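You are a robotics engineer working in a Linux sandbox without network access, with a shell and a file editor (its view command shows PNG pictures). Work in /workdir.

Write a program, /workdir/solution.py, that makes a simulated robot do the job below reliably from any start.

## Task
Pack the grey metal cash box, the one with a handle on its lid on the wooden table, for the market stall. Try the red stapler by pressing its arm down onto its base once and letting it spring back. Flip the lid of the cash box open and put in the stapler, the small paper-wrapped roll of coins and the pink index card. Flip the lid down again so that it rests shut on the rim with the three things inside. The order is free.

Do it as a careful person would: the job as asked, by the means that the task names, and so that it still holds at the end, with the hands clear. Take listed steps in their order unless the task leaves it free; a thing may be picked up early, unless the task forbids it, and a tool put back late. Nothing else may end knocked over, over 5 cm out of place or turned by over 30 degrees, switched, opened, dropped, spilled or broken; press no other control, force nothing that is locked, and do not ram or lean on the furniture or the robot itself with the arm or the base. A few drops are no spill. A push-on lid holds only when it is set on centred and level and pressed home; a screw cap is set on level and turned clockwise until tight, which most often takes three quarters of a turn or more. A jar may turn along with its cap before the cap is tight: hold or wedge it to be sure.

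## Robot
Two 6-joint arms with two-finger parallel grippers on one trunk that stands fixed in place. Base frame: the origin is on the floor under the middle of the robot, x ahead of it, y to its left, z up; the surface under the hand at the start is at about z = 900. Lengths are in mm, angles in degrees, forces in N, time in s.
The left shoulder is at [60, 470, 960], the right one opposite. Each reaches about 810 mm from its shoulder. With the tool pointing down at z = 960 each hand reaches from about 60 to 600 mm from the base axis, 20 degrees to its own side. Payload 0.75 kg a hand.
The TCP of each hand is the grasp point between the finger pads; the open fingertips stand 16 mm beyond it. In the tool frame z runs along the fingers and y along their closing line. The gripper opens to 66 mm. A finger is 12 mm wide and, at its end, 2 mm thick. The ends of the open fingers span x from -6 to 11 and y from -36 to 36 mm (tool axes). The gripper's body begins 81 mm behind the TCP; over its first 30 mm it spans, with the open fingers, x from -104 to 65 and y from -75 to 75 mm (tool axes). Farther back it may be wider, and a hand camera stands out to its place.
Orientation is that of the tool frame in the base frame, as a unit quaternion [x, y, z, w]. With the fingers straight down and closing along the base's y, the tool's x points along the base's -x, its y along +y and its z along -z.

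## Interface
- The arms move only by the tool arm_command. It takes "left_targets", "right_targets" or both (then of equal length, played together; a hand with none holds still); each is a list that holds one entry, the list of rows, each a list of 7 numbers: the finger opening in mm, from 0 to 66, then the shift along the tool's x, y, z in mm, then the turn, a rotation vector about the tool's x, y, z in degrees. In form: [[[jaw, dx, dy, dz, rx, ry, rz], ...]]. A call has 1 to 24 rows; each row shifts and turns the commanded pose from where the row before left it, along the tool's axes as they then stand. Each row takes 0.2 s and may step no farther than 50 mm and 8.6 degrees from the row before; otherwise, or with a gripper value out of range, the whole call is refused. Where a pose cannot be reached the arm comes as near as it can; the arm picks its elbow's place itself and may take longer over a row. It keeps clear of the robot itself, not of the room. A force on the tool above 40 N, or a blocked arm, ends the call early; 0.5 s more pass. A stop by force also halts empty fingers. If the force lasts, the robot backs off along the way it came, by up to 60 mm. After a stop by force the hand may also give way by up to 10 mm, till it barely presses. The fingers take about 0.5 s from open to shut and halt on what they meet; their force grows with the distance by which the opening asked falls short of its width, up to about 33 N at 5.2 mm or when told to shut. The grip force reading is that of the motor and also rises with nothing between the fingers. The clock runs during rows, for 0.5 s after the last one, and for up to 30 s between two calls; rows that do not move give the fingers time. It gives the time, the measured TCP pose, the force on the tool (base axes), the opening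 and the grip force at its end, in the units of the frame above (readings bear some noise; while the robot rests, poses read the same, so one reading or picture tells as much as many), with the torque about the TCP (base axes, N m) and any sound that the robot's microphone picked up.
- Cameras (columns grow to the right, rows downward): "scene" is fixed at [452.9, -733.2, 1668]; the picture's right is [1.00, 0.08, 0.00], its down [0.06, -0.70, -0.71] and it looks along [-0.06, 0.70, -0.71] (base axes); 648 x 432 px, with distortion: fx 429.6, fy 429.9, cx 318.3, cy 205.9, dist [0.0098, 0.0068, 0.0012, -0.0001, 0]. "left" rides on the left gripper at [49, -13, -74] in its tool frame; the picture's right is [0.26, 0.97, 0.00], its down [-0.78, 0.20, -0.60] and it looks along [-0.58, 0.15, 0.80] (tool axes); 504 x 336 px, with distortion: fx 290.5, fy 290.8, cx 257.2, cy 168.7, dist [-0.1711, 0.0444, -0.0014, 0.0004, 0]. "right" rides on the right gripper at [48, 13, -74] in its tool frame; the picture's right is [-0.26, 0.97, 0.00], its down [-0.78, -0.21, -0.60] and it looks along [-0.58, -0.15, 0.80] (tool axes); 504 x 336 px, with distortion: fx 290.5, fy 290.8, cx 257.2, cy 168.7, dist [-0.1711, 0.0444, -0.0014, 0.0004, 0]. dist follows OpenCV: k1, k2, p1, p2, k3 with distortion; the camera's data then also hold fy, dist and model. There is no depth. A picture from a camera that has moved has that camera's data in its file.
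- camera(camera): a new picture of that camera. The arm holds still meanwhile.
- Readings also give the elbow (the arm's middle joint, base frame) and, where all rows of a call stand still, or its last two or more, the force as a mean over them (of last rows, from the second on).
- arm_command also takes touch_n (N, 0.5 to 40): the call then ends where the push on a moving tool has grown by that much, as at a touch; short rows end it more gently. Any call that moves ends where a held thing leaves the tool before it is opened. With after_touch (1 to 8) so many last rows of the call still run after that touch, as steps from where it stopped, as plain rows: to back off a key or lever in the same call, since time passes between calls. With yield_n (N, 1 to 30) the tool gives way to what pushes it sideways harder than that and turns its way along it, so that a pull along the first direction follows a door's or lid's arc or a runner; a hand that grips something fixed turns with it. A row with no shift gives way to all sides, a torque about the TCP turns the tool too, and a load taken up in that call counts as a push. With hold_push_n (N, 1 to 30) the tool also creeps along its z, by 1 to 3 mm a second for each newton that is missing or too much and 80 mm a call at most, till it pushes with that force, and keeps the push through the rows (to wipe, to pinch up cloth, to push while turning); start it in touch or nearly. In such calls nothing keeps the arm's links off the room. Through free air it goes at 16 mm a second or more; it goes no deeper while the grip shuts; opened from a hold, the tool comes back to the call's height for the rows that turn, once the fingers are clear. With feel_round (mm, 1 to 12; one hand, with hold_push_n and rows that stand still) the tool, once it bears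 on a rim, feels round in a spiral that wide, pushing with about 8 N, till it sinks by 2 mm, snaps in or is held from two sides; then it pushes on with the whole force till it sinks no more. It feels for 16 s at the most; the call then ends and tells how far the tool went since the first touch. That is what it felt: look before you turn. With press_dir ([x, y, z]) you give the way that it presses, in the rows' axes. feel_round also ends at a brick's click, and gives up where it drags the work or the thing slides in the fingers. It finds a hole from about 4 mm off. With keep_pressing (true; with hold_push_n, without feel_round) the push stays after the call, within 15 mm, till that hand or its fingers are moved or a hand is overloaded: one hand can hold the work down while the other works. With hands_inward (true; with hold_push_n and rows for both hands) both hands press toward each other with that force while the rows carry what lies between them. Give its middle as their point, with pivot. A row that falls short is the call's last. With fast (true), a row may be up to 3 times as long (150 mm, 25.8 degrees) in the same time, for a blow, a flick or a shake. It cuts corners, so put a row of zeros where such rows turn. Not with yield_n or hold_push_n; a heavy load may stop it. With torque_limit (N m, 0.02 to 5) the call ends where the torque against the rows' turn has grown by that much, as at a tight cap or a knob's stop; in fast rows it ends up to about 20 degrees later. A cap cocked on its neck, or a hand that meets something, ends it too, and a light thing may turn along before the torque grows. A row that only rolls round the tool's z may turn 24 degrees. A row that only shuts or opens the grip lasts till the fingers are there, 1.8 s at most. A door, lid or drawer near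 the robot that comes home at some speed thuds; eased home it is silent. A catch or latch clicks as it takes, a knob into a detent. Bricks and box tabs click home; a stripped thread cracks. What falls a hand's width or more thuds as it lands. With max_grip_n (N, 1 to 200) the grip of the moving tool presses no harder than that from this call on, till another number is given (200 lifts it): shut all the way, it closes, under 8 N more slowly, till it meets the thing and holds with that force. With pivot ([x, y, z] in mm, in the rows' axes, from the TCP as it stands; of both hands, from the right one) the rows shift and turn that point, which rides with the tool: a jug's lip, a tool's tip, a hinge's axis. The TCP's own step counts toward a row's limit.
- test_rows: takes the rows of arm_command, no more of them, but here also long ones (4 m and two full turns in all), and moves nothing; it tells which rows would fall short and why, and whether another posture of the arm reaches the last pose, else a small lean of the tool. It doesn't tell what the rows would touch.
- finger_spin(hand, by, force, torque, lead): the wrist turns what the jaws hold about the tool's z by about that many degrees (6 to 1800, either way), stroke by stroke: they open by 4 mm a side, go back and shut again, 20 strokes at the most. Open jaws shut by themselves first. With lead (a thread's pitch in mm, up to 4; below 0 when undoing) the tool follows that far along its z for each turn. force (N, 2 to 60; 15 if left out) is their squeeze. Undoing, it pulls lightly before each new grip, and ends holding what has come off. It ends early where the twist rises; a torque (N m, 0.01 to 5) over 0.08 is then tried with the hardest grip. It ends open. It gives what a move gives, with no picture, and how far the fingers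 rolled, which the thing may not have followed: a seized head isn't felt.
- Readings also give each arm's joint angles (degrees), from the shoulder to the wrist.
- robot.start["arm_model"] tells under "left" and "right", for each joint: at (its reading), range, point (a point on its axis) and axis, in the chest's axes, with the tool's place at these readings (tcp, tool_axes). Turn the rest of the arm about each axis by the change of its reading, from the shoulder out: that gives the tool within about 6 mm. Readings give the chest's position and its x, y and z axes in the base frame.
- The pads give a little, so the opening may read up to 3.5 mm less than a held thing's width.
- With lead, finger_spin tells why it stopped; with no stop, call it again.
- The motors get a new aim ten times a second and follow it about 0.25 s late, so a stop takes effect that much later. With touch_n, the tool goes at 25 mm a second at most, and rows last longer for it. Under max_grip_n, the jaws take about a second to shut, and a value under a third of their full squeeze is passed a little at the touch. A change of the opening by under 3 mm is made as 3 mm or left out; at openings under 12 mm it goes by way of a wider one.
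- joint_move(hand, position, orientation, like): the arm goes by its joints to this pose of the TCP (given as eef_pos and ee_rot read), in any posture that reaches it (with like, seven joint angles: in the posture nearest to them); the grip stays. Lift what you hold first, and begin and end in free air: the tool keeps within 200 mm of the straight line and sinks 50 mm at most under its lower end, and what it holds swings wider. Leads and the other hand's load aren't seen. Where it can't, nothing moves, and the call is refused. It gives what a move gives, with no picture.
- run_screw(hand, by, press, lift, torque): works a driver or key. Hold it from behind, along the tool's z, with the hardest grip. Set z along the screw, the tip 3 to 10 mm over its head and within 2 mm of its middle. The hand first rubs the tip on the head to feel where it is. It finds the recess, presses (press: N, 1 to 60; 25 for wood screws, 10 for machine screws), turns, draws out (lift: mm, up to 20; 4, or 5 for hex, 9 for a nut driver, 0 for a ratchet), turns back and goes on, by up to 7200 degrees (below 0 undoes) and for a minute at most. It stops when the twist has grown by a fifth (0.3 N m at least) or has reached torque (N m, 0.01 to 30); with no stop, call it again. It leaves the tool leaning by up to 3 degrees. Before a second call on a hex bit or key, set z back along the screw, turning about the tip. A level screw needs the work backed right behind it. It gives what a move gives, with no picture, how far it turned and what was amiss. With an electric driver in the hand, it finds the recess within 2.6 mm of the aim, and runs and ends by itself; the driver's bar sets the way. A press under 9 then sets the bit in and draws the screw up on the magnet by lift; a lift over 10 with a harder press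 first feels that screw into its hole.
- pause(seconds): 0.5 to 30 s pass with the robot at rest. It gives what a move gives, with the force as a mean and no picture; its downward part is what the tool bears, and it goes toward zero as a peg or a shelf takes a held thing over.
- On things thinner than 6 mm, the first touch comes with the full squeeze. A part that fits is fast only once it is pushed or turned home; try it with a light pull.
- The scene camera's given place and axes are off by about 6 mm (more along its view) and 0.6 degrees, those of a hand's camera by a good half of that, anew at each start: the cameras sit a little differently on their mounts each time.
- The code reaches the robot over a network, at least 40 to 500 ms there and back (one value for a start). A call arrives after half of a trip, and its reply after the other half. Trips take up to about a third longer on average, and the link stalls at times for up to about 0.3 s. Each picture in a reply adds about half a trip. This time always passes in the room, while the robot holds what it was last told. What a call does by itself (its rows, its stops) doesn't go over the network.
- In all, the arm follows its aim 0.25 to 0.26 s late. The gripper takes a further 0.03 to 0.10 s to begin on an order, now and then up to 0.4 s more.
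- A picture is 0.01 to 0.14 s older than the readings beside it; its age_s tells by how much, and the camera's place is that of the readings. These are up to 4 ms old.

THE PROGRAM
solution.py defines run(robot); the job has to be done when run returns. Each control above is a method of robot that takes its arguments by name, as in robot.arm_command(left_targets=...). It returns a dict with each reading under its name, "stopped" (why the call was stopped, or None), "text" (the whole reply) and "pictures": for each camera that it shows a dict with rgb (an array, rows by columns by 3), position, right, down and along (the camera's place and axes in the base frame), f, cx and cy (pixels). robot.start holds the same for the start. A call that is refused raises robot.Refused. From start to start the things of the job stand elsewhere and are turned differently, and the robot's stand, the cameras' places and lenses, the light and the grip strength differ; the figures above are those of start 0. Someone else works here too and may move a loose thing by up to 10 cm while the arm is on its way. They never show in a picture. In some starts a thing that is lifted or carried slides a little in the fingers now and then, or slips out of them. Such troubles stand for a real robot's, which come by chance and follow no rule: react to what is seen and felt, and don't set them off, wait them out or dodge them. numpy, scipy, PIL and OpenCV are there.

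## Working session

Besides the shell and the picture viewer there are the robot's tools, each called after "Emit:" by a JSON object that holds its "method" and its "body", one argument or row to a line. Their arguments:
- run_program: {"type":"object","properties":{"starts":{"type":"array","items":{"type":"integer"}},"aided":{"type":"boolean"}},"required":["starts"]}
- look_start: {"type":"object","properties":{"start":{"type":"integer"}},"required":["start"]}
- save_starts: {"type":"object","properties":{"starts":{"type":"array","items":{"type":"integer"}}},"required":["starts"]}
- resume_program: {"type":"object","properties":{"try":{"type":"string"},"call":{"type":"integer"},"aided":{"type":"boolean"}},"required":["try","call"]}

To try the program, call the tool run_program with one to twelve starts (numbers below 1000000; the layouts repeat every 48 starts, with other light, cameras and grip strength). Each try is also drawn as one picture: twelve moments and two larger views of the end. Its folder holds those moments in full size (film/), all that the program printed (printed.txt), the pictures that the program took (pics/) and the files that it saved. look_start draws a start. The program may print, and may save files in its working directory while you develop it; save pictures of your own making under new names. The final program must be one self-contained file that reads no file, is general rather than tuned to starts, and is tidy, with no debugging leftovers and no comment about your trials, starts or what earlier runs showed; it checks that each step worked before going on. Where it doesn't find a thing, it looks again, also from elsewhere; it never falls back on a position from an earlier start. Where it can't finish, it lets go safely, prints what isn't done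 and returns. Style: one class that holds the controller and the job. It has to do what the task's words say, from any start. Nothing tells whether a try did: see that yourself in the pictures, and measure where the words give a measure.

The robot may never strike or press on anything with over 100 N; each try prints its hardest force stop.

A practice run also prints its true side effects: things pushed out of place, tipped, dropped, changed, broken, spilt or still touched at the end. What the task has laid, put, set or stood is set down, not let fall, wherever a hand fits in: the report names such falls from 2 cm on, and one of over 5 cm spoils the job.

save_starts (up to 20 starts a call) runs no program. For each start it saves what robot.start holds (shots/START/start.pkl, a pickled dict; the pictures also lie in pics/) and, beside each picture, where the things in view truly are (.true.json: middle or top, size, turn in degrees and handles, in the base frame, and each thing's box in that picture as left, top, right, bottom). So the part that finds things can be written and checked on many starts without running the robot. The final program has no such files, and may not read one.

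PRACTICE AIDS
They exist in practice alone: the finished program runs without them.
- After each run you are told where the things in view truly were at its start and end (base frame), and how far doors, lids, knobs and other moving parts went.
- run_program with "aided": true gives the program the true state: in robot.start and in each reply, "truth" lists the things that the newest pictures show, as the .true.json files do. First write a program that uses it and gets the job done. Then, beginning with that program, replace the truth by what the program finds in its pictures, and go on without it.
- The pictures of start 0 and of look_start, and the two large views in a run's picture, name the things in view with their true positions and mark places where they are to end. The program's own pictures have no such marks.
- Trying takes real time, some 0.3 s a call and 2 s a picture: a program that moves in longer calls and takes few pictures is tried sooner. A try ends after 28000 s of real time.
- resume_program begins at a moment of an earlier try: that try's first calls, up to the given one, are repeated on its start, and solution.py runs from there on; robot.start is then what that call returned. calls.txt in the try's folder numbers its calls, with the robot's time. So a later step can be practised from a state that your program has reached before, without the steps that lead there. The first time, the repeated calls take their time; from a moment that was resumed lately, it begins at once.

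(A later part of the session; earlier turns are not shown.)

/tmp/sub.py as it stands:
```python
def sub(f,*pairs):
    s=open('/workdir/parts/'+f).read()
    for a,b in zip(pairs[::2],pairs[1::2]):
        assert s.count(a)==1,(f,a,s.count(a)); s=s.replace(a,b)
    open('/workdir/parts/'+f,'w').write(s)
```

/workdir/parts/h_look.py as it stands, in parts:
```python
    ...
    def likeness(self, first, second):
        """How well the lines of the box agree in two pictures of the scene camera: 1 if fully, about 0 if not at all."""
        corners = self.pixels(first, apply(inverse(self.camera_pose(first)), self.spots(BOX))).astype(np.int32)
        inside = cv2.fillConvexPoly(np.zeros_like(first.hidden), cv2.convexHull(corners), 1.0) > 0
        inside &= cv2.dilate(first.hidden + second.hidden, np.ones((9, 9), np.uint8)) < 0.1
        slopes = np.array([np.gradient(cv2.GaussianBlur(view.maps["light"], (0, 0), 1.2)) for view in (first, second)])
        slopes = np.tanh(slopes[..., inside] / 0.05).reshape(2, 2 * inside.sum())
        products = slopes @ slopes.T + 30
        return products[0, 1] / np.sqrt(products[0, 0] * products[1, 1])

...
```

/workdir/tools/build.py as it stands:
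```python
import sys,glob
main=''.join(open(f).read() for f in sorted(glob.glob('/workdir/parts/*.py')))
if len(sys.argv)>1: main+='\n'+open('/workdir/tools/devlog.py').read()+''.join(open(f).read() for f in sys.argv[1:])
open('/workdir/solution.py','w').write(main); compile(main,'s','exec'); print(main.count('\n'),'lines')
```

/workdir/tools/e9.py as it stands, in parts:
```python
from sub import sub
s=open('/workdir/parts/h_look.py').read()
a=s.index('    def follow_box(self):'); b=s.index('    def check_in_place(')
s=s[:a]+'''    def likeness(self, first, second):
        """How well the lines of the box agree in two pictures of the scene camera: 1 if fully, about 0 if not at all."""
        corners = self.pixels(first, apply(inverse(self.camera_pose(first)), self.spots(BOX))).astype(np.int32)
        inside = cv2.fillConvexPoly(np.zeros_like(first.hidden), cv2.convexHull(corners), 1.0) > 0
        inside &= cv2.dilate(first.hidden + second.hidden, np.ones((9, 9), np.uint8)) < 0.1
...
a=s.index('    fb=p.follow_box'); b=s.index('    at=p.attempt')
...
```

```bash
cd /workdir; sed -n 1400,1760p solution.py
```

```text
        return self.plans(recipe, [(-95, 95), (-55, 55), (-200, 200)] + GRIPS[name].bounds)

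    def plan_taking(self, name, *without):
        blocks = self.blocks(self.lid, [name, *without])

        def recipe(arm, *values):
            return self.handling_slacks(arm, name, self.pose_of(name), self.grasp(name, *values), blocks, True), 0

        return self.plans(recipe, GRIPS[name].bounds)

    def room_among(self, name, pose, balls):
        """The least room between a thing at a pose and some balls."""
        middle, half = self.things[name].blocks[0]
        balls = np.vstack([np.zeros((0, 4)), *balls])
        balls = balls[balls[:, Z] - balls[:, 3] < TABLE + 2 * half[Z] + AMPLE]
        room = self.distances(apply(inverse(pose), balls[:, :3]), shift(*middle), half) - balls[:, 3]
        return room.min(-1, initial=2 * AMPLE)

    def plan_staging(self, name, next_arm, next_bounds, next_blocks, avoid):
        """Plans to set a thing down elsewhere: clear of some balls, and where a given arm can take it later."""
        blocks, balls = self.blocks(self.lid, [name]), self.things[name].balls

        def recipe(arm, x, y, yaw, *values):
            spot, grasp = lying(x, y, yaw), self.grasp(name, *values[:4])
            next_grasp = turn(Z, 180 * np.round(values[4])) @ self.grasp(name, *values[5:])
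            slacks = self.handling_slacks(arm, name, self.pose_of(name), grasp, blocks, True)
            slacks += self.handling_slacks(arm, name, spot, grasp, blocks, False)
            slacks += self.handling_slacks(next_arm, name, spot, next_grasp, next_blocks, True)
            centres = apply(spot, balls[:, :3])
            rooms = [centres[..., X] - self.edge + 5, self.left_end - 30 - centres[..., Y],
                     self.distances(centres, self.pose_of(BOX), (125, 84, 80))]
            slacks += [(room - balls[:, 3]).min(-1) / AMPLE for room in rooms]
            if self.things[CARD].found:
                room = self.distances(centres, self.pose_of(CARD), (63.5, 38, 60)) - balls[:, 3]
                slacks.append(np.maximum(room.min(-1) / AMPLE, 0))
            return slacks + [self.room_among(name, spot, avoid) / AMPLE - 0.3], self.awkwardness(*values[:4])

        spots = [(self.edge + 25, self.edge + 300), (self.right_end, self.left_end), (-200, 200)]
        return self.plans(recipe, spots + GRIPS[name].bounds + [(0, 1)] + next_bounds)

    def take(self, arm, name, poses):
        """Take a thing up. A function gives the tool's poses: before it, close to it, at it and lifted."""
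        _, close, there, lifted = self.prepare(arm, name, poses)
        self.set_jaw(arm, GRIPS[name].taking)
        self.glide(arm, close)
        self.settle(arm)
        self.check_in_place(arm, name)
        self.glide(arm, there, 8, False)
        self.grip(arm, name, GRIPS[name].widths)
        arm.load, arm.taken, self.things[name].found = name, there, False
        red = self.picture(arm.name).maps["red"] if name == STAPLER else None
        self.glide(arm, lifted, 12)
        if not self.holds(arm):
            raise Setback(f"the {name} has slipped from the fingers")
        if name == STAPLER and self.overlap(red, self.picture(arm.name).maps["red"]) < 0.65:
            raise Setback("the stapler has swung round in the fingers")

    @staticmethod
    def overlap(first, second):
        return np.minimum(first, second).sum() / (np.maximum(first, second).sum() + 1)

    def holds(self, arm):
        """Whether the load is between the fingers. The card may be too thin for the jaws to tell, but it shows."""
        if arm.load != CARD or arm.width > 0.25:
            return arm.width >= GRIPS[arm.load].widths[0]
        ahead = apply(self.tool(arm), grid(np.arange(-40, 41, 4)[:, None], np.arange(-20, 21), 40))
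        return np.median(self.values_at(self.picture(arm.name), ahead, "pink").data.sum(1)) > 0.7

    def put(self, arm, tool):
        """Carry the load to a pose of the tool, lower it till it rests and let go."""
        self.travel(arm, self.joints_for(arm, shift(z=LIFT) @ tool))
        self.settle(arm)
        self.check_in_place(arm, BOX)
        self.sink(arm, tool, 14)
        if (self.tool(arm) - tool)[Z, 3] > 12:
            raise Setback(f"the {arm.load} has met something on its way down")
        self.let_go(arm)
        self.glide(arm, self.tool(arm) @ shift(z=-BACK_OFF), 12, False)

    def let_go(self, arm):
        name, arm.load = arm.load, None
        self.believe(name, place_in(self.tool(arm) @ arm.grip), 12)
        self.set_jaw(arm, GRIPS[name].leaving)

    def move_thing(self, name, plan, spot):
        """Carry out a plan for the stapler or the coin roll. A function gives the pose for its first values."""
        arm, grasp = plan.arm, self.grasp(name, *plan.values[3:7])

        def poses():
            tool = self.pose_of(name) @ grasp
            return tool @ shift(z=-BACK_OFF), tool @ shift(z=-25), tool, shift(z=LIFT) @ tool

        arm.grip = inverse(grasp)
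        self.take(arm, name, poses)
        self.put(arm, spot(*plan.values[:3]) @ grasp)

    def give_room(self, name):
        """Get the other thing, the open lid or the whole box out of the way of a thing that cannot be taken."""
        for other in self.loose():
            if other != name and (plans := self.plan_taking(name, other)) and self.plan_taking(other):
                self.set_aside(other, self.best(plans).swept)
                raise Setback(f"the {other} was in the way of the {name}")
        if self.lid:
            self.shut_lid()
            raise Setback(f"the open lid was in the way of the {name}")
        for length, angle in product((30, 55), np.radians(range(0, 360, 30))):
            goal = self.place_of(BOX) + [length * np.cos(angle), length * np.sin(angle), 0]
            with self.supposing(goal):
                fits = self.thing_slack(BOX, stacked(lying(*goal)), self.blocks(0, [BOX])) > 0.3
                helps = fits and self.least_cost(self.plan_taking(name)) < 2.5
            if helps and (plans := self.plan_slide(goal, ())):
                self.slide_box(goal, plans)
                raise Setback(f"the cash box was in the way of the {name}")

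    def set_aside(self, name, avoid=(), stand=None):
        """Move a thing out of some balls' way, to where it can be packed from; if need be, by way of both arms."""
        if not self.plan_taking(name):
            self.give_room(name)
        with self.supposing(self.place_of(BOX) if stand is None else stand):
            packings, later = self.plan_packing(name, take=False), self.later_blocks(name)
        packer = self.best(packings, f"the {name} cannot be put into the box").arm

        def direct():
            for packing in packings:
                bounds = [(value, value) for value in packing.values[3:]]
                for plan in self.plan_staging(name, packing.arm, bounds, later, avoid):
                    plan.cost += packing.cost
                    yield plan

        plans = list(direct())
        if self.least_cost(plans) > 5:
            relay = self.plan_staging(name, packer, GRIPS[name].bounds, self.blocks(self.lid, [name]), ())
            if self.least_cost(relay) < self.least_cost(plans) - 4:
                self.restage(name, relay)
                plans = list(direct())
        self.restage(name, plans)

    def restage(self, name, plans):
        plan = self.best(plans, f"there is no other place for the {name}")
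        self.move_thing(name, plan, lying)
        self.find(plan.arm, name)

    def loose(self):
        """The things that still lie on the table and may be set aside."""
        return [name for name in (STAPLER, COINS) if self.things[name].found]

    def easiest(self, planner, complaint):
        """A planner's best plan; where the loose things make that much harder, the best one without them."""
        plans = planner(())
        if self.least_cost(plans) > 2.5 and self.loose():
            free = planner(self.loose())
            plans = free if self.least_cost(free) < self.least_cost(plans) - 1.5 else plans
        return self.best(plans, complaint)

    def in_the_way(self, swept):
        return [name for name in self.loose() if self.room_among(name, self.pose_of(name), swept) < 0]

    def clear_way(self, planner, complaint):
        """A planner's easiest plan, with the things set aside that are in its way."""
        plan = self.easiest(planner, complaint)
        for name in self.in_the_way(plan.swept):
            self.set_aside(name, plan.swept)
        return plan

    def pack_thing(self, name):
        last = self.plan_packing(STAPLER) if name == COINS and STAPLER in self.loose() else []
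        reserved = self.best(last).swept if last else ()
        plans = self.plan_packing(name, reserved=reserved)
        if not plans:
            self.set_aside(name)
            plans = self.plan_packing(name, reserved=reserved)
        self.move_thing(name, self.best(plans, f"the {name} cannot be brought into the box"), self.in_box)

    # ------------------------------------------------------------------- card
    # The card is slid part way over the table's edge, pinched there by its faces, and laid
    # into the box with its far edge first.

    def drag_poses(self, inside, y, *leaning):
        """Poses of the tool and of the card, from over where it lies to a place some way inside the table's edge."""
        x, start, yaw = self.place_of(CARD)
        y, *leaning = columns(y, *leaning)
        shares, heights = np.r_[0, np.linspace(0, 1, 6), 1], np.r_[50, np.ones(6), 50]
        x, y = x + shares * (self.edge + inside - x), start + shares * (y - start)
        return lying(x + 12, y, 0, heights) @ aimed(*leaning) @ tips(), lying(x, y, yaw)

    def pinch_poses(self, card, out, aside, azimuth, dip, flip, inward):
        """Tool poses on the way to the card and away with it, and the tool's pose in the held card's frame."""
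        point = shift(self.edge - out, card[..., Y, 3] + aside, TABLE + 0.5)
        pinch = shift(z=10) @ point @ sidelong(azimuth, dip, flip) @ tips()
        poses = stacked(pinch @ shift(z=-BACK_OFF), pinch @ shift(z=-25), pinch, shift(inward, 0, LIFT + 20) @ pinch)
        return poses, inverse(card) @ point @ sidelong(azimuth, 0, flip) @ tips()

    def pinch_slacks(self, arm, card, values, blocks):
        poses, grasp = self.pinch_poses(card, *values)
        point = apply(grasp @ inverse(tips()), np.zeros((1, 3)))[..., 0, :]
        inset = np.minimum(63.5 - abs(point[..., X]), 38 - abs(point[..., Y]))
        fingers = self.hand_balls(GRIPS[CARD].taking)
        centres = apply(inverse(card) @ poses[..., 2, :, :], fingers[:, :3])
        room = (self.distances(centres, np.eye(4), (63.5, 38, 1)) - fingers[:, 3]).min(-1)
        lever = np.cross(grasp[..., :3, Z], point)[..., Z]
        slacks = self.slacks(arm, poses, GRIPS[CARD].taking, blocks) + [(inset - 8) / 7, room / 6]
        return slacks, (lever / 50) ** 2 + (1 - values[-1] / 45) ** 2 / 2, grasp

    @staticmethod
    def laying_poses(grasp, spot, dip):
        """Poses of the card, on its far edge at a spot, and of the tool: over it, there and backed off."""
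        azimuth = bearing(grasp[..., Y, Z], grasp[..., X, Z])
        far = 63.5 * abs(grasp[..., X, Z]) + 38 * abs(grasp[..., Y, Z])
        edge = turn(Z, azimuth) @ shift(far)
        card = spot @ edge @ turn(Y, dip) @ inverse(edge)
        tool = card @ grasp
        return card, stacked(shift(z=LIFT) @ tool, tool, tool @ shift(z=-BACK_OFF))

    def laying_slacks(self, arm, grasp, spot, dip, blocks):
        card, poses = self.laying_poses(grasp, spot, dip)
        room = self.thing_slack(CARD, stacked(spot, card, shift(z=LIFT) @ card), blocks) + 0.25
        return self.slacks(arm, poses, GRIPS[CARD].leaving, blocks) + [room, (45 - (card - spot)[..., Z, 3]) / 15]

    def card_recipe(self, card, blocks, arm, *values):
        slacks, dislike, grasp = self.pinch_slacks(arm, card, values[:6], blocks)
        return slacks + self.laying_slacks(arm, grasp, self.in_box(*values[6:9]), values[9], blocks), dislike

    def plan_pinch(self, without):
        """Plans to pinch the card where it lies and to lay it into the box."""
        blocks = self.blocks(LID_OPEN, [CARD, *without])
        return self.plans(partial(self.card_recipe, self.pose_of(CARD), blocks), PINCH + LAYING)

    def plan_drag(self, without):
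        """Plans to slide the card to a place from which one of the arms can pack it."""
        blocks, (_, start, yaw) = self.blocks(LID_OPEN, [CARD, *without]), self.place_of(CARD)
        things = [block for block in blocks if block[0] in self.things]

        def onward(arm, y, *values):
            slacks, dislike = self.card_recipe(lying(self.edge + CARD_INSIDE, y, yaw), blocks, arm, *values)
            way = self.drag_poses(CARD_INSIDE, y, 0, 0, 0)[1][..., 2:, :, :]
            return slacks + [self.thing_slack(CARD, way, things)], dislike + abs(y - start) / 300

        def recipe(arm, azimuth, tilt, roll):
            poses = self.drag_poses(CARD_INSIDE, pinch.values[0], azimuth, tilt, roll)[0]
            return self.slacks(arm, poses, 0, blocks, touch={"table": 30}), (tilt / 25) ** 2

        pinches = self.plans(onward, [(start - 330, min(start + 60, self.left_end - 70))] + PINCH + LAYING)
        pinch = min(pinches, key=lambda plan: plan.cost, default=None)
        plans = self.plans(recipe, [(-180, 180), (0, 30), (-200, 200)]) if pinch else []
        for plan in plans:
            plan.values, plan.cost = np.r_[pinch.values[0], plan.values], plan.cost + pinch.cost
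            plan.swept += pinch.swept
        return plans

    def drag_card(self, plan, inside):
        """Slide the card with the fingertips, then see how it lies to the table's edge."""
        arm = plan.arm
        poses = self.prepare(arm, CARD, lambda: self.drag_poses(inside, *plan.values)[0])
        self.set_jaw(arm, 0)
        if not self.sink(arm, poses[1], 20, 5):
            raise Setback("the fingers did not meet the card")
        start, card = self.tool(arm), self.pose_of(CARD)
        pressing = shift(z=(self.tool_at(arm, arm.goal) - poses[1])[Z, 3] - 4)
        try:
            self.glide(arm, pressing @ poses[-2], 8, False)
        finally:
            self.believe(CARD, place_in(shift(*(self.tool(arm) - start)[:2, 3]) @ card), 12)
        self.glide(arm, shift(z=50) @ self.tool(arm), free=False)
        view = self.find(arm, CARD)
        xs, ys = np.round(self.edge) + np.arange(-10, 11.0), np.arange(self.place_of(CARD)[Y] - 200, self.left_end, 2.0)
        self.attempt(partial(self.measure_edge, [view], xs, ys))

    def card_juts_out(self):
        return self.place_of(CARD)[X] < self.edge + CARD_INSIDE + 8

    def pack_card(self):
        if not self.card_juts_out() or not self.plan_pinch(self.loose()):
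            plan = self.clear_way(self.plan_drag, "the card cannot be slid to a good place")
            for short in (22, 0, 0, 0):
                self.drag_card(plan, CARD_INSIDE + short)
                if self.card_juts_out():
                    break
        plan = self.clear_way(self.plan_pinch, "the card cannot be taken from where it lies")
        arm, (_, grasp) = plan.arm, self.pinch_poses(self.pose_of(CARD), *plan.values[:6])
        arm.grip = inverse(grasp)
        self.take(arm, CARD, lambda: self.pinch_poses(self.pose_of(CARD), *plan.values[:6])[0])
        self.put(arm, self.laying_poses(grasp, self.in_box(*plan.values[6:9]), plan.values[9])[1][1])

    def plan_laying_back(self, arm):
        """The tool's pose that lays the held card on the table, well inside its edge and away from the box."""
        grasp, blocks = inverse(arm.grip), self.blocks(self.lid)

        def recipe(x, y, yaw, dip):
            room = self.distances(grid(x, y, TABLE), self.pose_of(BOX), (125, 84, 80))
            dislike = abs(y - arm.taken[Y, 3]) / 200 + np.maximum(150 - room, 0) / 50
            return self.laying_slacks(arm, grasp, lying(x, y, yaw), dip, blocks), dislike

        bounds = [(self.edge + 50, self.edge + 110), (self.right_end, self.left_end - 70), (-200, 200), (24, 45)]
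        x, y, yaw, dip = self.best([self.optimise(recipe, bounds)], "there is no place for the card").values
        return self.laying_poses(grasp, lying(x, y, yaw), dip)[1][1]

    # ------------------------------------------------------------ box and lid
    # The lid's catch may hold more than the box weighs, so the lid is flicked up by its lip,
    # against the box's inertia. A box whose lip is out of reach is turned for the time being.

    def clear_of_tray(self, x, y, yaw):
        """The pose of the box at a place, moved aside as far as turning it there takes."""
        extent = 125 * abs(np.sin(np.radians(yaw))) + 84 * abs(np.cos(np.radians(yaw)))
        return lying(x, np.minimum(y, self.tray_side - extent - CIRCLE - 3), yaw)

    def spin_toward(self, goal):
        """How far to turn the box on its way to a place. A slight turn is left out."""
        spin = wrapped(goal[2] - self.place_of(BOX)[2])
        return spin * (abs(spin) > 6)

    def turning_poses(self, goal, shares, ahead, aside):
        """Poses of the box as it turns toward a place. It does so close to the nearer end of its way."""
        start, spin = self.place_of(BOX), self.spin_toward(goal)
        (x, y, _), (ahead, aside) = start if start[X] < goal[X] else goal, columns(ahead, aside)
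        return (self.clear_of_tray if spin else lying)(x + ahead, y + aside, start[2] + shares * spin)

    @staticmethod
    def handle_poses(boxes, backs, along, pitch, roll, flip):
        """Tool poses at the handle, for poses of the box and distances of the fingertips from the lid."""
        along, pitch, roll, flip = columns(along, pitch, roll, flip)
        height = LID_TOP + 5 * abs(np.sin(np.radians(pitch)))
        return boxes @ shift(along, 0, height) @ downward(pitch, roll, flip) @ tips(np.array(backs))

    def plan_slide(self, goal, without):
        blocks, turned = self.blocks(0, [BOX, *without]), bool(self.spin_toward(goal))
        things = [block for block in blocks if block[0] in (STAPLER, COINS) or block[0] == STAMP and turned]

        def recipe(arm, along, pitch, roll, flip, ahead, aside):
            turning = self.turning_poses(goal, np.linspace(0, 1, 5), ahead, aside)
            boxes = stacked(*[self.pose_of(BOX)] * 2, *np.moveaxis(turning, 1, 0), *[lying(*goal)] * 2)
            poses = self.handle_poses(boxes, [30] + [0] * 7 + [30], along, pitch, roll, flip)
            slacks = self.slacks(arm, poses, 26, blocks)
            slacks.append(self.thing_slack(BOX, turning, things, turned * (CIRCLE - 4)))
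            slacks.append((turning[:, 0, X, 3] - self.edge - 75 * turned) / AMPLE)
            return slacks, np.square([along / 30, pitch / 80, roll / 14, ahead / 45, aside / 45]).sum(0)

        offsets = turned * np.array([(-70, max(self.edge + 120 - min(goal[X], self.place_of(BOX)[X]), 0)), (-40, 40)])
        return self.plans(recipe, [(-18, 18), (-62, 62), (-20, 20), (0, 1), *offsets])

    def slide_box(self, goal, plans=()):
        """Bring the shut box to a place by its handle. The pinch can turn it only while it slides, so it circles."""
        plan = self.best(plans) if plans else self.clear_way(partial(self.plan_slide, goal), "the box cannot be moved")
        arm = plan.arm
        poses = self.prepare(arm, BOX, lambda: self.handle_poses(self.pose_of(BOX), [28, 0], *plan.values[:4]))
        self.set_jaw(arm, 26)
        self.sink(arm, poses[1], 11, 3)
        self.grip(arm, "handle", (5, 12))
        grasp = inverse(self.pose_of(BOX)) @ self.tool(arm)
        spin = self.spin_toward(goal)
        count = int(abs(spin) / 1.4) + 1
        rows = np.arange(count + 9)
        radius = CIRCLE * np.clip(np.minimum(rows, rows[-1] - rows) / 3, 0, 1)
        angle = np.radians(60 * rows) * np.sign(spin)
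        circles = shift(radius * np.cos(angle), radius * np.sin(angle), 3)
        way = circles @ self.turning_poses(goal, np.minimum(rows / count, 1), *plan.values[4:]) @ grasp
        end = shift(z=3) @ lying(goal[X], goal[Y], self.place_of(BOX)[2] + spin) @ grasp
        try:
            if spin:
                self.glide(arm, way[0], 10, False)
                self.drive(arm, self.joints_for(arm, way), False)
```

```bash
cd /workdir; sed -n 1760,2040p solution.py
```

```text
                self.drive(arm, self.joints_for(arm, way), False)
            self.glide(arm, end, 10, False)
            self.glide(arm, shift(*(end - self.tool(arm))[:2, 3]) @ end, free=False)
        finally:
            self.believe(BOX, place_in(self.tool(arm) @ inverse(grasp)), 12)
        self.set_jaw(arm, 26)
        self.back_off(arm)
        self.find(arm, BOX)

    @staticmethod
    def rim_poses(box, marks, along, azimuth, dip, high_azimuth, high_dip, flip):
        """Tool poses with the lower fingertip at marks: a lid angle, a radius and a height over the lid's rim."""
        along, azimuth, dip, high_azimuth, high_dip, flip = columns(along, azimuth, dip, high_azimuth, high_dip, flip)
        angle, radius, height = np.transpose(marks)
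        share = np.clip((angle - 10) / 60, 0, 1)
        point = hinged(angle) @ shift(along, HINGE_Y + radius, HINGE_Z + height) @ turn(X, -angle)
        leaning = sidelong(azimuth + share * (high_azimuth - azimuth) - 90, dip + share * (high_dip - dip), flip)
        return box @ point @ leaning @ tips(0, (2 * np.round(flip) - 1) * OPEN / 2)

    def lid_slacks(self, arm, box, poses, angles, without):
        """Slacks of tool poses at the box, with its lid at as many angles. The fingers may touch both."""
        slacks = self.slacks(arm, poses, OPEN, self.blocks(0, [BOX, *without]), touch={"table": 40, "tray": 12})
        balls = self.hand_balls(OPEN)
        balls = balls[TIP - balls[:, Z] > 60]
        for part, middle, half in ((box, 27, (125, 84, 27)), (box @ hinged(angles), 67, (125, 87, 15))):
            room = self.distances(apply(inverse(part) @ poses, balls[:, :3]), shift(z=middle), half) - balls[:, 3]
            slacks.append((room.min((-2, -1)) - 3) / 10)
        return slacks

    def flick_poses(self, box, azimuth, *values):
        poses = self.rim_poses(box, FLICK_MARKS, np.where(azimuth < 0, 21, -21), azimuth, *values)
        return np.concatenate([poses, poses[..., -1:, :, :] @ shift(z=-BACK_OFF)], -3)

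    def flick_recipe(self, box, without, arm, azimuth, dip, high_azimuth, *values):
        angles = np.r_[np.array(FLICK_MARKS)[:, 0].clip(0, 90), LID_OPEN]
        poses = self.flick_poses(box, azimuth, dip, high_azimuth, *values)
        dislike = (azimuth / 35) ** 2 + ((dip - 15) / 20) ** 2 + (high_azimuth / 90) ** 2
        low, high = np.moveaxis(self.joints_for(arm, poses[..., 2:4, :, :]), -2, 0)
        steps = abs(high - low).max(-1) * self.stroke / (FLICK_MARKS[3][2] - FLICK_MARKS[2][2])
        return self.lid_slacks(arm, box, poses, angles, without) + [(JOINT_STEP - steps) / 8], dislike

    def plan_flick(self, without):
        return self.plans(partial(self.flick_recipe, self.pose_of(BOX), without), FLICK)

    def plan_stand(self, leeway):
        """Plans for a place of the box, within some leeway, where an arm can both open and shut it."""
        place, loose = self.place_of(BOX), self.loose()
        blocks = [block for block in self.blocks(0) if block[0] in (STAMP, PRESS)]

        def recipe(arm, x, y, yaw, *values):
            box = (self.clear_of_tray if leeway else lying)(x, y, yaw)[:, None]
            opening, dislike = self.flick_recipe(box, loose, arm, *values[:5])
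            shutting, more = self.pull_recipe(box @ shift(y=-RECOIL / 2), loose, arm, *values[5:])
            inside = apply(box[:, 0], self.things[BOX].parts[0])[..., X].min(-1) - self.edge
            turning = self.clear_of_tray(x[:, None], y[:, None], np.linspace(place[2], yaw, 4).T)
            room = [self.thing_slack(BOX, turning, blocks, CIRCLE), inside / AMPLE] if leeway else []
            change = np.square((np.c_[x, y, yaw] - place) / [110, 90, 70]).sum(1)
            return opening + shutting + room, dislike + more + change

        bounds = place[:, None] + leeway * np.array([(-150, 30), (-80, 60), (-85, 85)])
        return self.plans(recipe, bounds.tolist() + FLICK + PULL)

    def make_room(self):
        """Move what would be in the way or out of reach later, and the box if its lid cannot well be worked."""
        stand, swept, cost = self.place_of(BOX), [], self.least_cost(self.plan_stand(0))
        plans = self.plan_stand(1) if cost > 2.8 else []
        if moving := self.least_cost(plans) < cost - 2:
            stand = place_in(self.clear_of_tray(*self.best(plans).values[:3]))
            swept += self.easiest(partial(self.plan_slide, stand), "the box cannot be moved").swept
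        with self.supposing(stand):
            swept += self.easiest(self.plan_flick, "the lid is out of reach").swept
            unfit = [name for name in self.loose() if name in self.in_the_way(swept) or not self.plan_packing(name)]
        for name in unfit:
            self.set_aside(name, swept, stand)
        if moving:
            self.slide_box(stand)

    def seam_shows(self, view):
        """Whether the line under the shut lid runs where it should, as far as a picture takes it in."""
        _, colour, _, pixels, normals = self.seam_samples(view, inverse(self.camera_pose(view)) @ self.pose_of(BOX))
        reach = np.full(len(pixels), 14.0)
        return len(pixels) < 4 or self.find_edges(view, BOX, colour, pixels, normals, reach)[1].mean() > 0.3

    def flick(self, arm, rest):
        """One quick stroke up and back to a resting pose. Its first row takes up the shoulder's friction."""
        axes = self.pose_of(BOX)[:3, :3]
        offset = axes.T @ (rest - self.tool_at(arm, arm.goal))[:3, 3]
        marks = [(0, 0, 15), (0, -self.lean, 15 + self.stroke), offset, offset]
        self.send(arm, [shift(*axes @ mark) @ arm.command for mark in marks], fast=True)
        arm.goal = self.true_joints(arm)
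        if np.linalg.norm((arm.command - arm.measured)[:3, 3]) > 45:
            self.anchor(arm)
        self.believe(BOX, place_in(self.pose_of(BOX) @ shift(y=-6)), 4)

    def open_lid(self):
        self.make_room()
        plan = self.clear_way(self.plan_flick, "the lid is out of reach")
        arm = plan.arm

        def poses():
            return self.flick_poses(self.pose_of(BOX), *plan.values)

        self.prepare(arm, BOX, poses)
        self.glide(arm, poses()[1])
        self.settle(arm)
        self.glide(arm, poses()[2], 4, False)
        if not self.seam_shows(self.picture(arm.name)):
            raise Setback("the lid's lip is not where it was")
        self.heard = ""
        self.flick(arm, poses()[4])
        if "click" not in self.heard:
            self.lid = LID_OPEN
            self.glide(arm, poses()[5:-1], 14, False)
            self.glide(arm, poses()[-1], free=False)
            self.inspect(arm)
        if not self.lid and "click" in self.heard:
            self.stroke, self.lean = max(self.stroke - 18, 70), min(self.lean + 4, 12)
            raise Setback("the lid fell shut again")
        if not self.lid:
            self.stroke = min(self.stroke + 30, 149)
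            raise Setback("the lid did not come up")

    def pull_poses(self, box, along, azimuth, dip, top_azimuth, top_dip, flip):
        """Tool poses that pinch the open lid's front wall, pull it over and lower it on the lower finger."""
        angles = PULL_ANGLES
        wide, azimuths, dips, flips = columns(along, top_azimuth, top_dip, flip)
        point = hinged(angles) @ shift(wide, HINGE_Y + 172, HINGE_Z + 14) @ turn(X, 0.65 * (angles - LID_OPEN) - angles)
        pulls = box @ point @ sidelong(azimuths - 90, dips, flips) @ tips(np.array([BACK_OFF, 0, 0, 0]))
        lowering = self.rim_poses(box, LOWERING_MARKS, along, azimuth, dip, top_azimuth, 12, flip)
        return np.concatenate([pulls, lowering], -3)

    def pull_recipe(self, box, without, arm, along, azimuth, dip, top_azimuth, top_dip, flip):
        angles = np.r_[PULL_ANGLES, np.array(LOWERING_MARKS)[:, 0]]
        poses = self.pull_poses(box, along, azimuth, dip, top_azimuth, top_dip, flip)
        dislike = np.square([azimuth / 70, top_azimuth / 60, (top_dip - 15) / 40, (along + azimuth / 3) / 50]).sum(0)
        return self.lid_slacks(arm, box, poses, angles, without), dislike

    def shut_lid(self):
        plans = self.plans(partial(self.pull_recipe, self.pose_of(BOX), ()), PULL)
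        plan = self.best(plans, "the open lid is out of reach")
        arm = plan.arm
        poses = self.prepare(arm, BOX, lambda: self.pull_poses(self.pose_of(BOX), *plan.values))
        self.set_jaw(arm, 44)
        self.glide(arm, poses[1] @ shift(z=-25))
        self.settle(arm)
        self.glide(arm, poses[1], 8)
        self.grip(arm, "lid", (2, 20))
        self.lid, self.heard = 0.0, ""
        self.glide(arm, poses[2:4], 12, False)
        arm.jaw = OPEN
        self.glide(arm, poses[4], 5, False)
        self.glide(arm, poses[5:-3], 14)
        self.glide(arm, poses[-3], 6)
        self.glide(arm, poses[-2], 7, False)
        self.glide(arm, poses[-1], free=False)
        self.latched = "click" in self.heard
        self.inspect(arm)
        if self.lid:
            raise Setback("the lid is still open")

    def press_home(self):
        """Press the lid down where its catch was not heard to take."""
        def poses(*values):
            x, *leaning = columns(*values)
            return self.pose_of(BOX) @ shift(x, 50, [LID_TOP + 30, LID_TOP]) @ aimed(*leaning) @ tips()

        def recipe(arm, x, azimuth, tilt, roll):
            slacks = self.slacks(arm, poses(x, azimuth, tilt, roll), 0, self.blocks(0), touch={"lid": 30})
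            return slacks, (tilt / 45) ** 2

        plan = self.best(self.plans(recipe, [(-90, 90), (-180, 180), (0, 55), (-200, 200)]), "the lid is out of reach")
        over, on = self.prepare(plan.arm, BOX, partial(poses, *plan.values))
        self.set_jaw(plan.arm, 0)
        self.sink(plan.arm, on, 26, 14)
        self.latched = (self.tool(plan.arm) - on)[Z, 3] < 6
        self.glide(plan.arm, over, free=False)
        if not self.latched:
            raise Setback("the lid does not rest on the rim")

    def box_is_home(self):
        x, y, yaw = self.place_of(BOX) - self.box_home
        return np.hypot(x, y) < 30 and abs(wrapped(yaw)) < 16

    # -------------------------------------------------------------------- job

    def steps_left(self):
        """What is still to do, in order: a description and the method that does it."""
        steps = [] if self.pressed else [("try the stapler", self.try_stapler)]
        if not self.lid and len(self.packed) < len(PACKED):
            steps.append(("open the lid", self.open_lid))
        steps += [(f"put the {name} in", partial(self.pack, name)) for name in PACKED if name not in self.packed]
        if self.lid:
            steps.append(("shut the lid", self.shut_lid))
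        elif not self.latched:
            steps.append(("press the lid home", self.press_home))
        if not self.box_is_home():
            steps.append(("put the cash box back in its place", partial(self.slide_box, self.box_home)))
        return steps

    def pack(self, name):
        if not self.lid:
            raise Setback("the lid is shut")
        if not self.things[name].found:
            self.rediscover(name)
        if not self.lies_in_box(name):
            self.pack_card() if name == CARD else self.pack_thing(name)
        if not self.observe(self.inspect(), name):
            self.rediscover(name)
        if not self.lies_in_box(name):
            raise Setback(f"the {name} does not lie in the box")
        self.packed[name] = shift(z=BOX_FLOOR) @ inverse(self.pose_of(BOX)) @ self.pose_of(name)
        self.things[name].found = False

    def lies_in_box(self, name):
        middle = (inverse(self.pose_of(BOX)) @ self.pose_of(name))[:2, 3]
        return (abs(middle) < [112, 71]).all()

    def put_back(self, arm):
        self.put(arm, self.plan_laying_back(arm) if arm.load == CARD else arm.taken)

    def lower_load(self, arm):
        tool = self.tool(arm)
        self.sink(arm, shift(z=(arm.taken - tool)[Z, 3]) @ tool, 8)

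    def recover(self):
        """Get the hands empty and clear after a setback, and see where their loads are and how the box stands."""
        looks = [partial(self.find, arm, arm.load) for arm in self.arms.values() if arm.load]
        for arm in self.arms.values():
            arm.bias[:] = 0
            for unload in (self.put_back, self.lower_load):
                if arm.load and self.holds(arm):
                    self.attempt(partial(unload, arm))
            if arm.load:
                self.let_go(arm)
            if abs(arm.read - arm.home).max() > 8:
                self.set_jaw(arm, max(arm.jaw, min(arm.width + 16, OPEN)))
                self.back_off(arm)
        if self.things[BOX].found and self.edge:
            for look in (*looks, self.inspect):
                self.attempt(look)

    def attempt(self, action):
        """Tells what went wrong with an action, if anything. A useless picture may upset the numerics as well."""
        try:
            action()
        except (Setback, self.robot.Refused, ValueError, IndexError, cv2.error) as setback:
            return str(setback) or "no reason was given"
        return None

    def park(self):
        for arm in self.arms.values():
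            self.travel(arm, arm.home)

    def work(self):
        for arm in self.arms.values():
            self.anchor(arm)
        if all(self.attempt(self.survey) for _ in range(3)):
            self.attempt(self.park)
            print("Nothing is done: the cash box or the table's edge was not found.")
            return
        tries = Counter()
        while steps := [step for step in self.steps_left() if tries[step[0]] < MOST_TRIES]:
            description, action = steps[0]
            tries[description] += 1
            if reason := self.attempt(action):
                print(f"Could not yet {description}: {reason}.")
                self.attempt(self.recover)
        if self.attempt(self.park):
            self.attempt(self.recover)
        for description, _ in self.steps_left():
            print(f"Not done: {description}.")


def run(robot):
    CashBoxPacker(robot).work()
```

```bash
cd /workdir/tools; python3 - <<'E'
from sub import sub
sub('h_look.py','"""How well the lines of the box agree in two pictures of the scene camera: 1 if fully, about 0 if not at all."""','"""How well the box\'s lines agree in two pictures of the scene camera: 1 if fully, about 0 if not at all."""')
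E
cd /workdir; python3 tools/build.py; awk 'length>120 {print FILENAME": "FNR}' solution.py; rm -rf parts_v8; cp -r parts parts_v8
python3 - <<'E'
import ast,re
s=open('/workdir/solution.py').read()
t=ast.parse(s)
names=set()
for n in ast.walk(t):
    if isinstance(n,(ast.FunctionDef,ast.ClassDef)): names.add(n.name)
    if isinstance(n,ast.ImportFrom): names.update(a.asname or a.name for a in n.names)
for n in t.body:
    if isinstance(n,ast.Assign):
        for x in ast.walk(n.targets[0]):
            if isinstance(x,ast.Name): names.add(x.id)
for n in sorted(names):
    if len(re.findall(r'\b'+n+r'\b',s))<2: print('unused',n)
print([l for l in s.splitlines() if 'open(' in l or 'truth' in l or 'pickle' in l])
E
```

```text
2034 lines
unused __init__
[]
```

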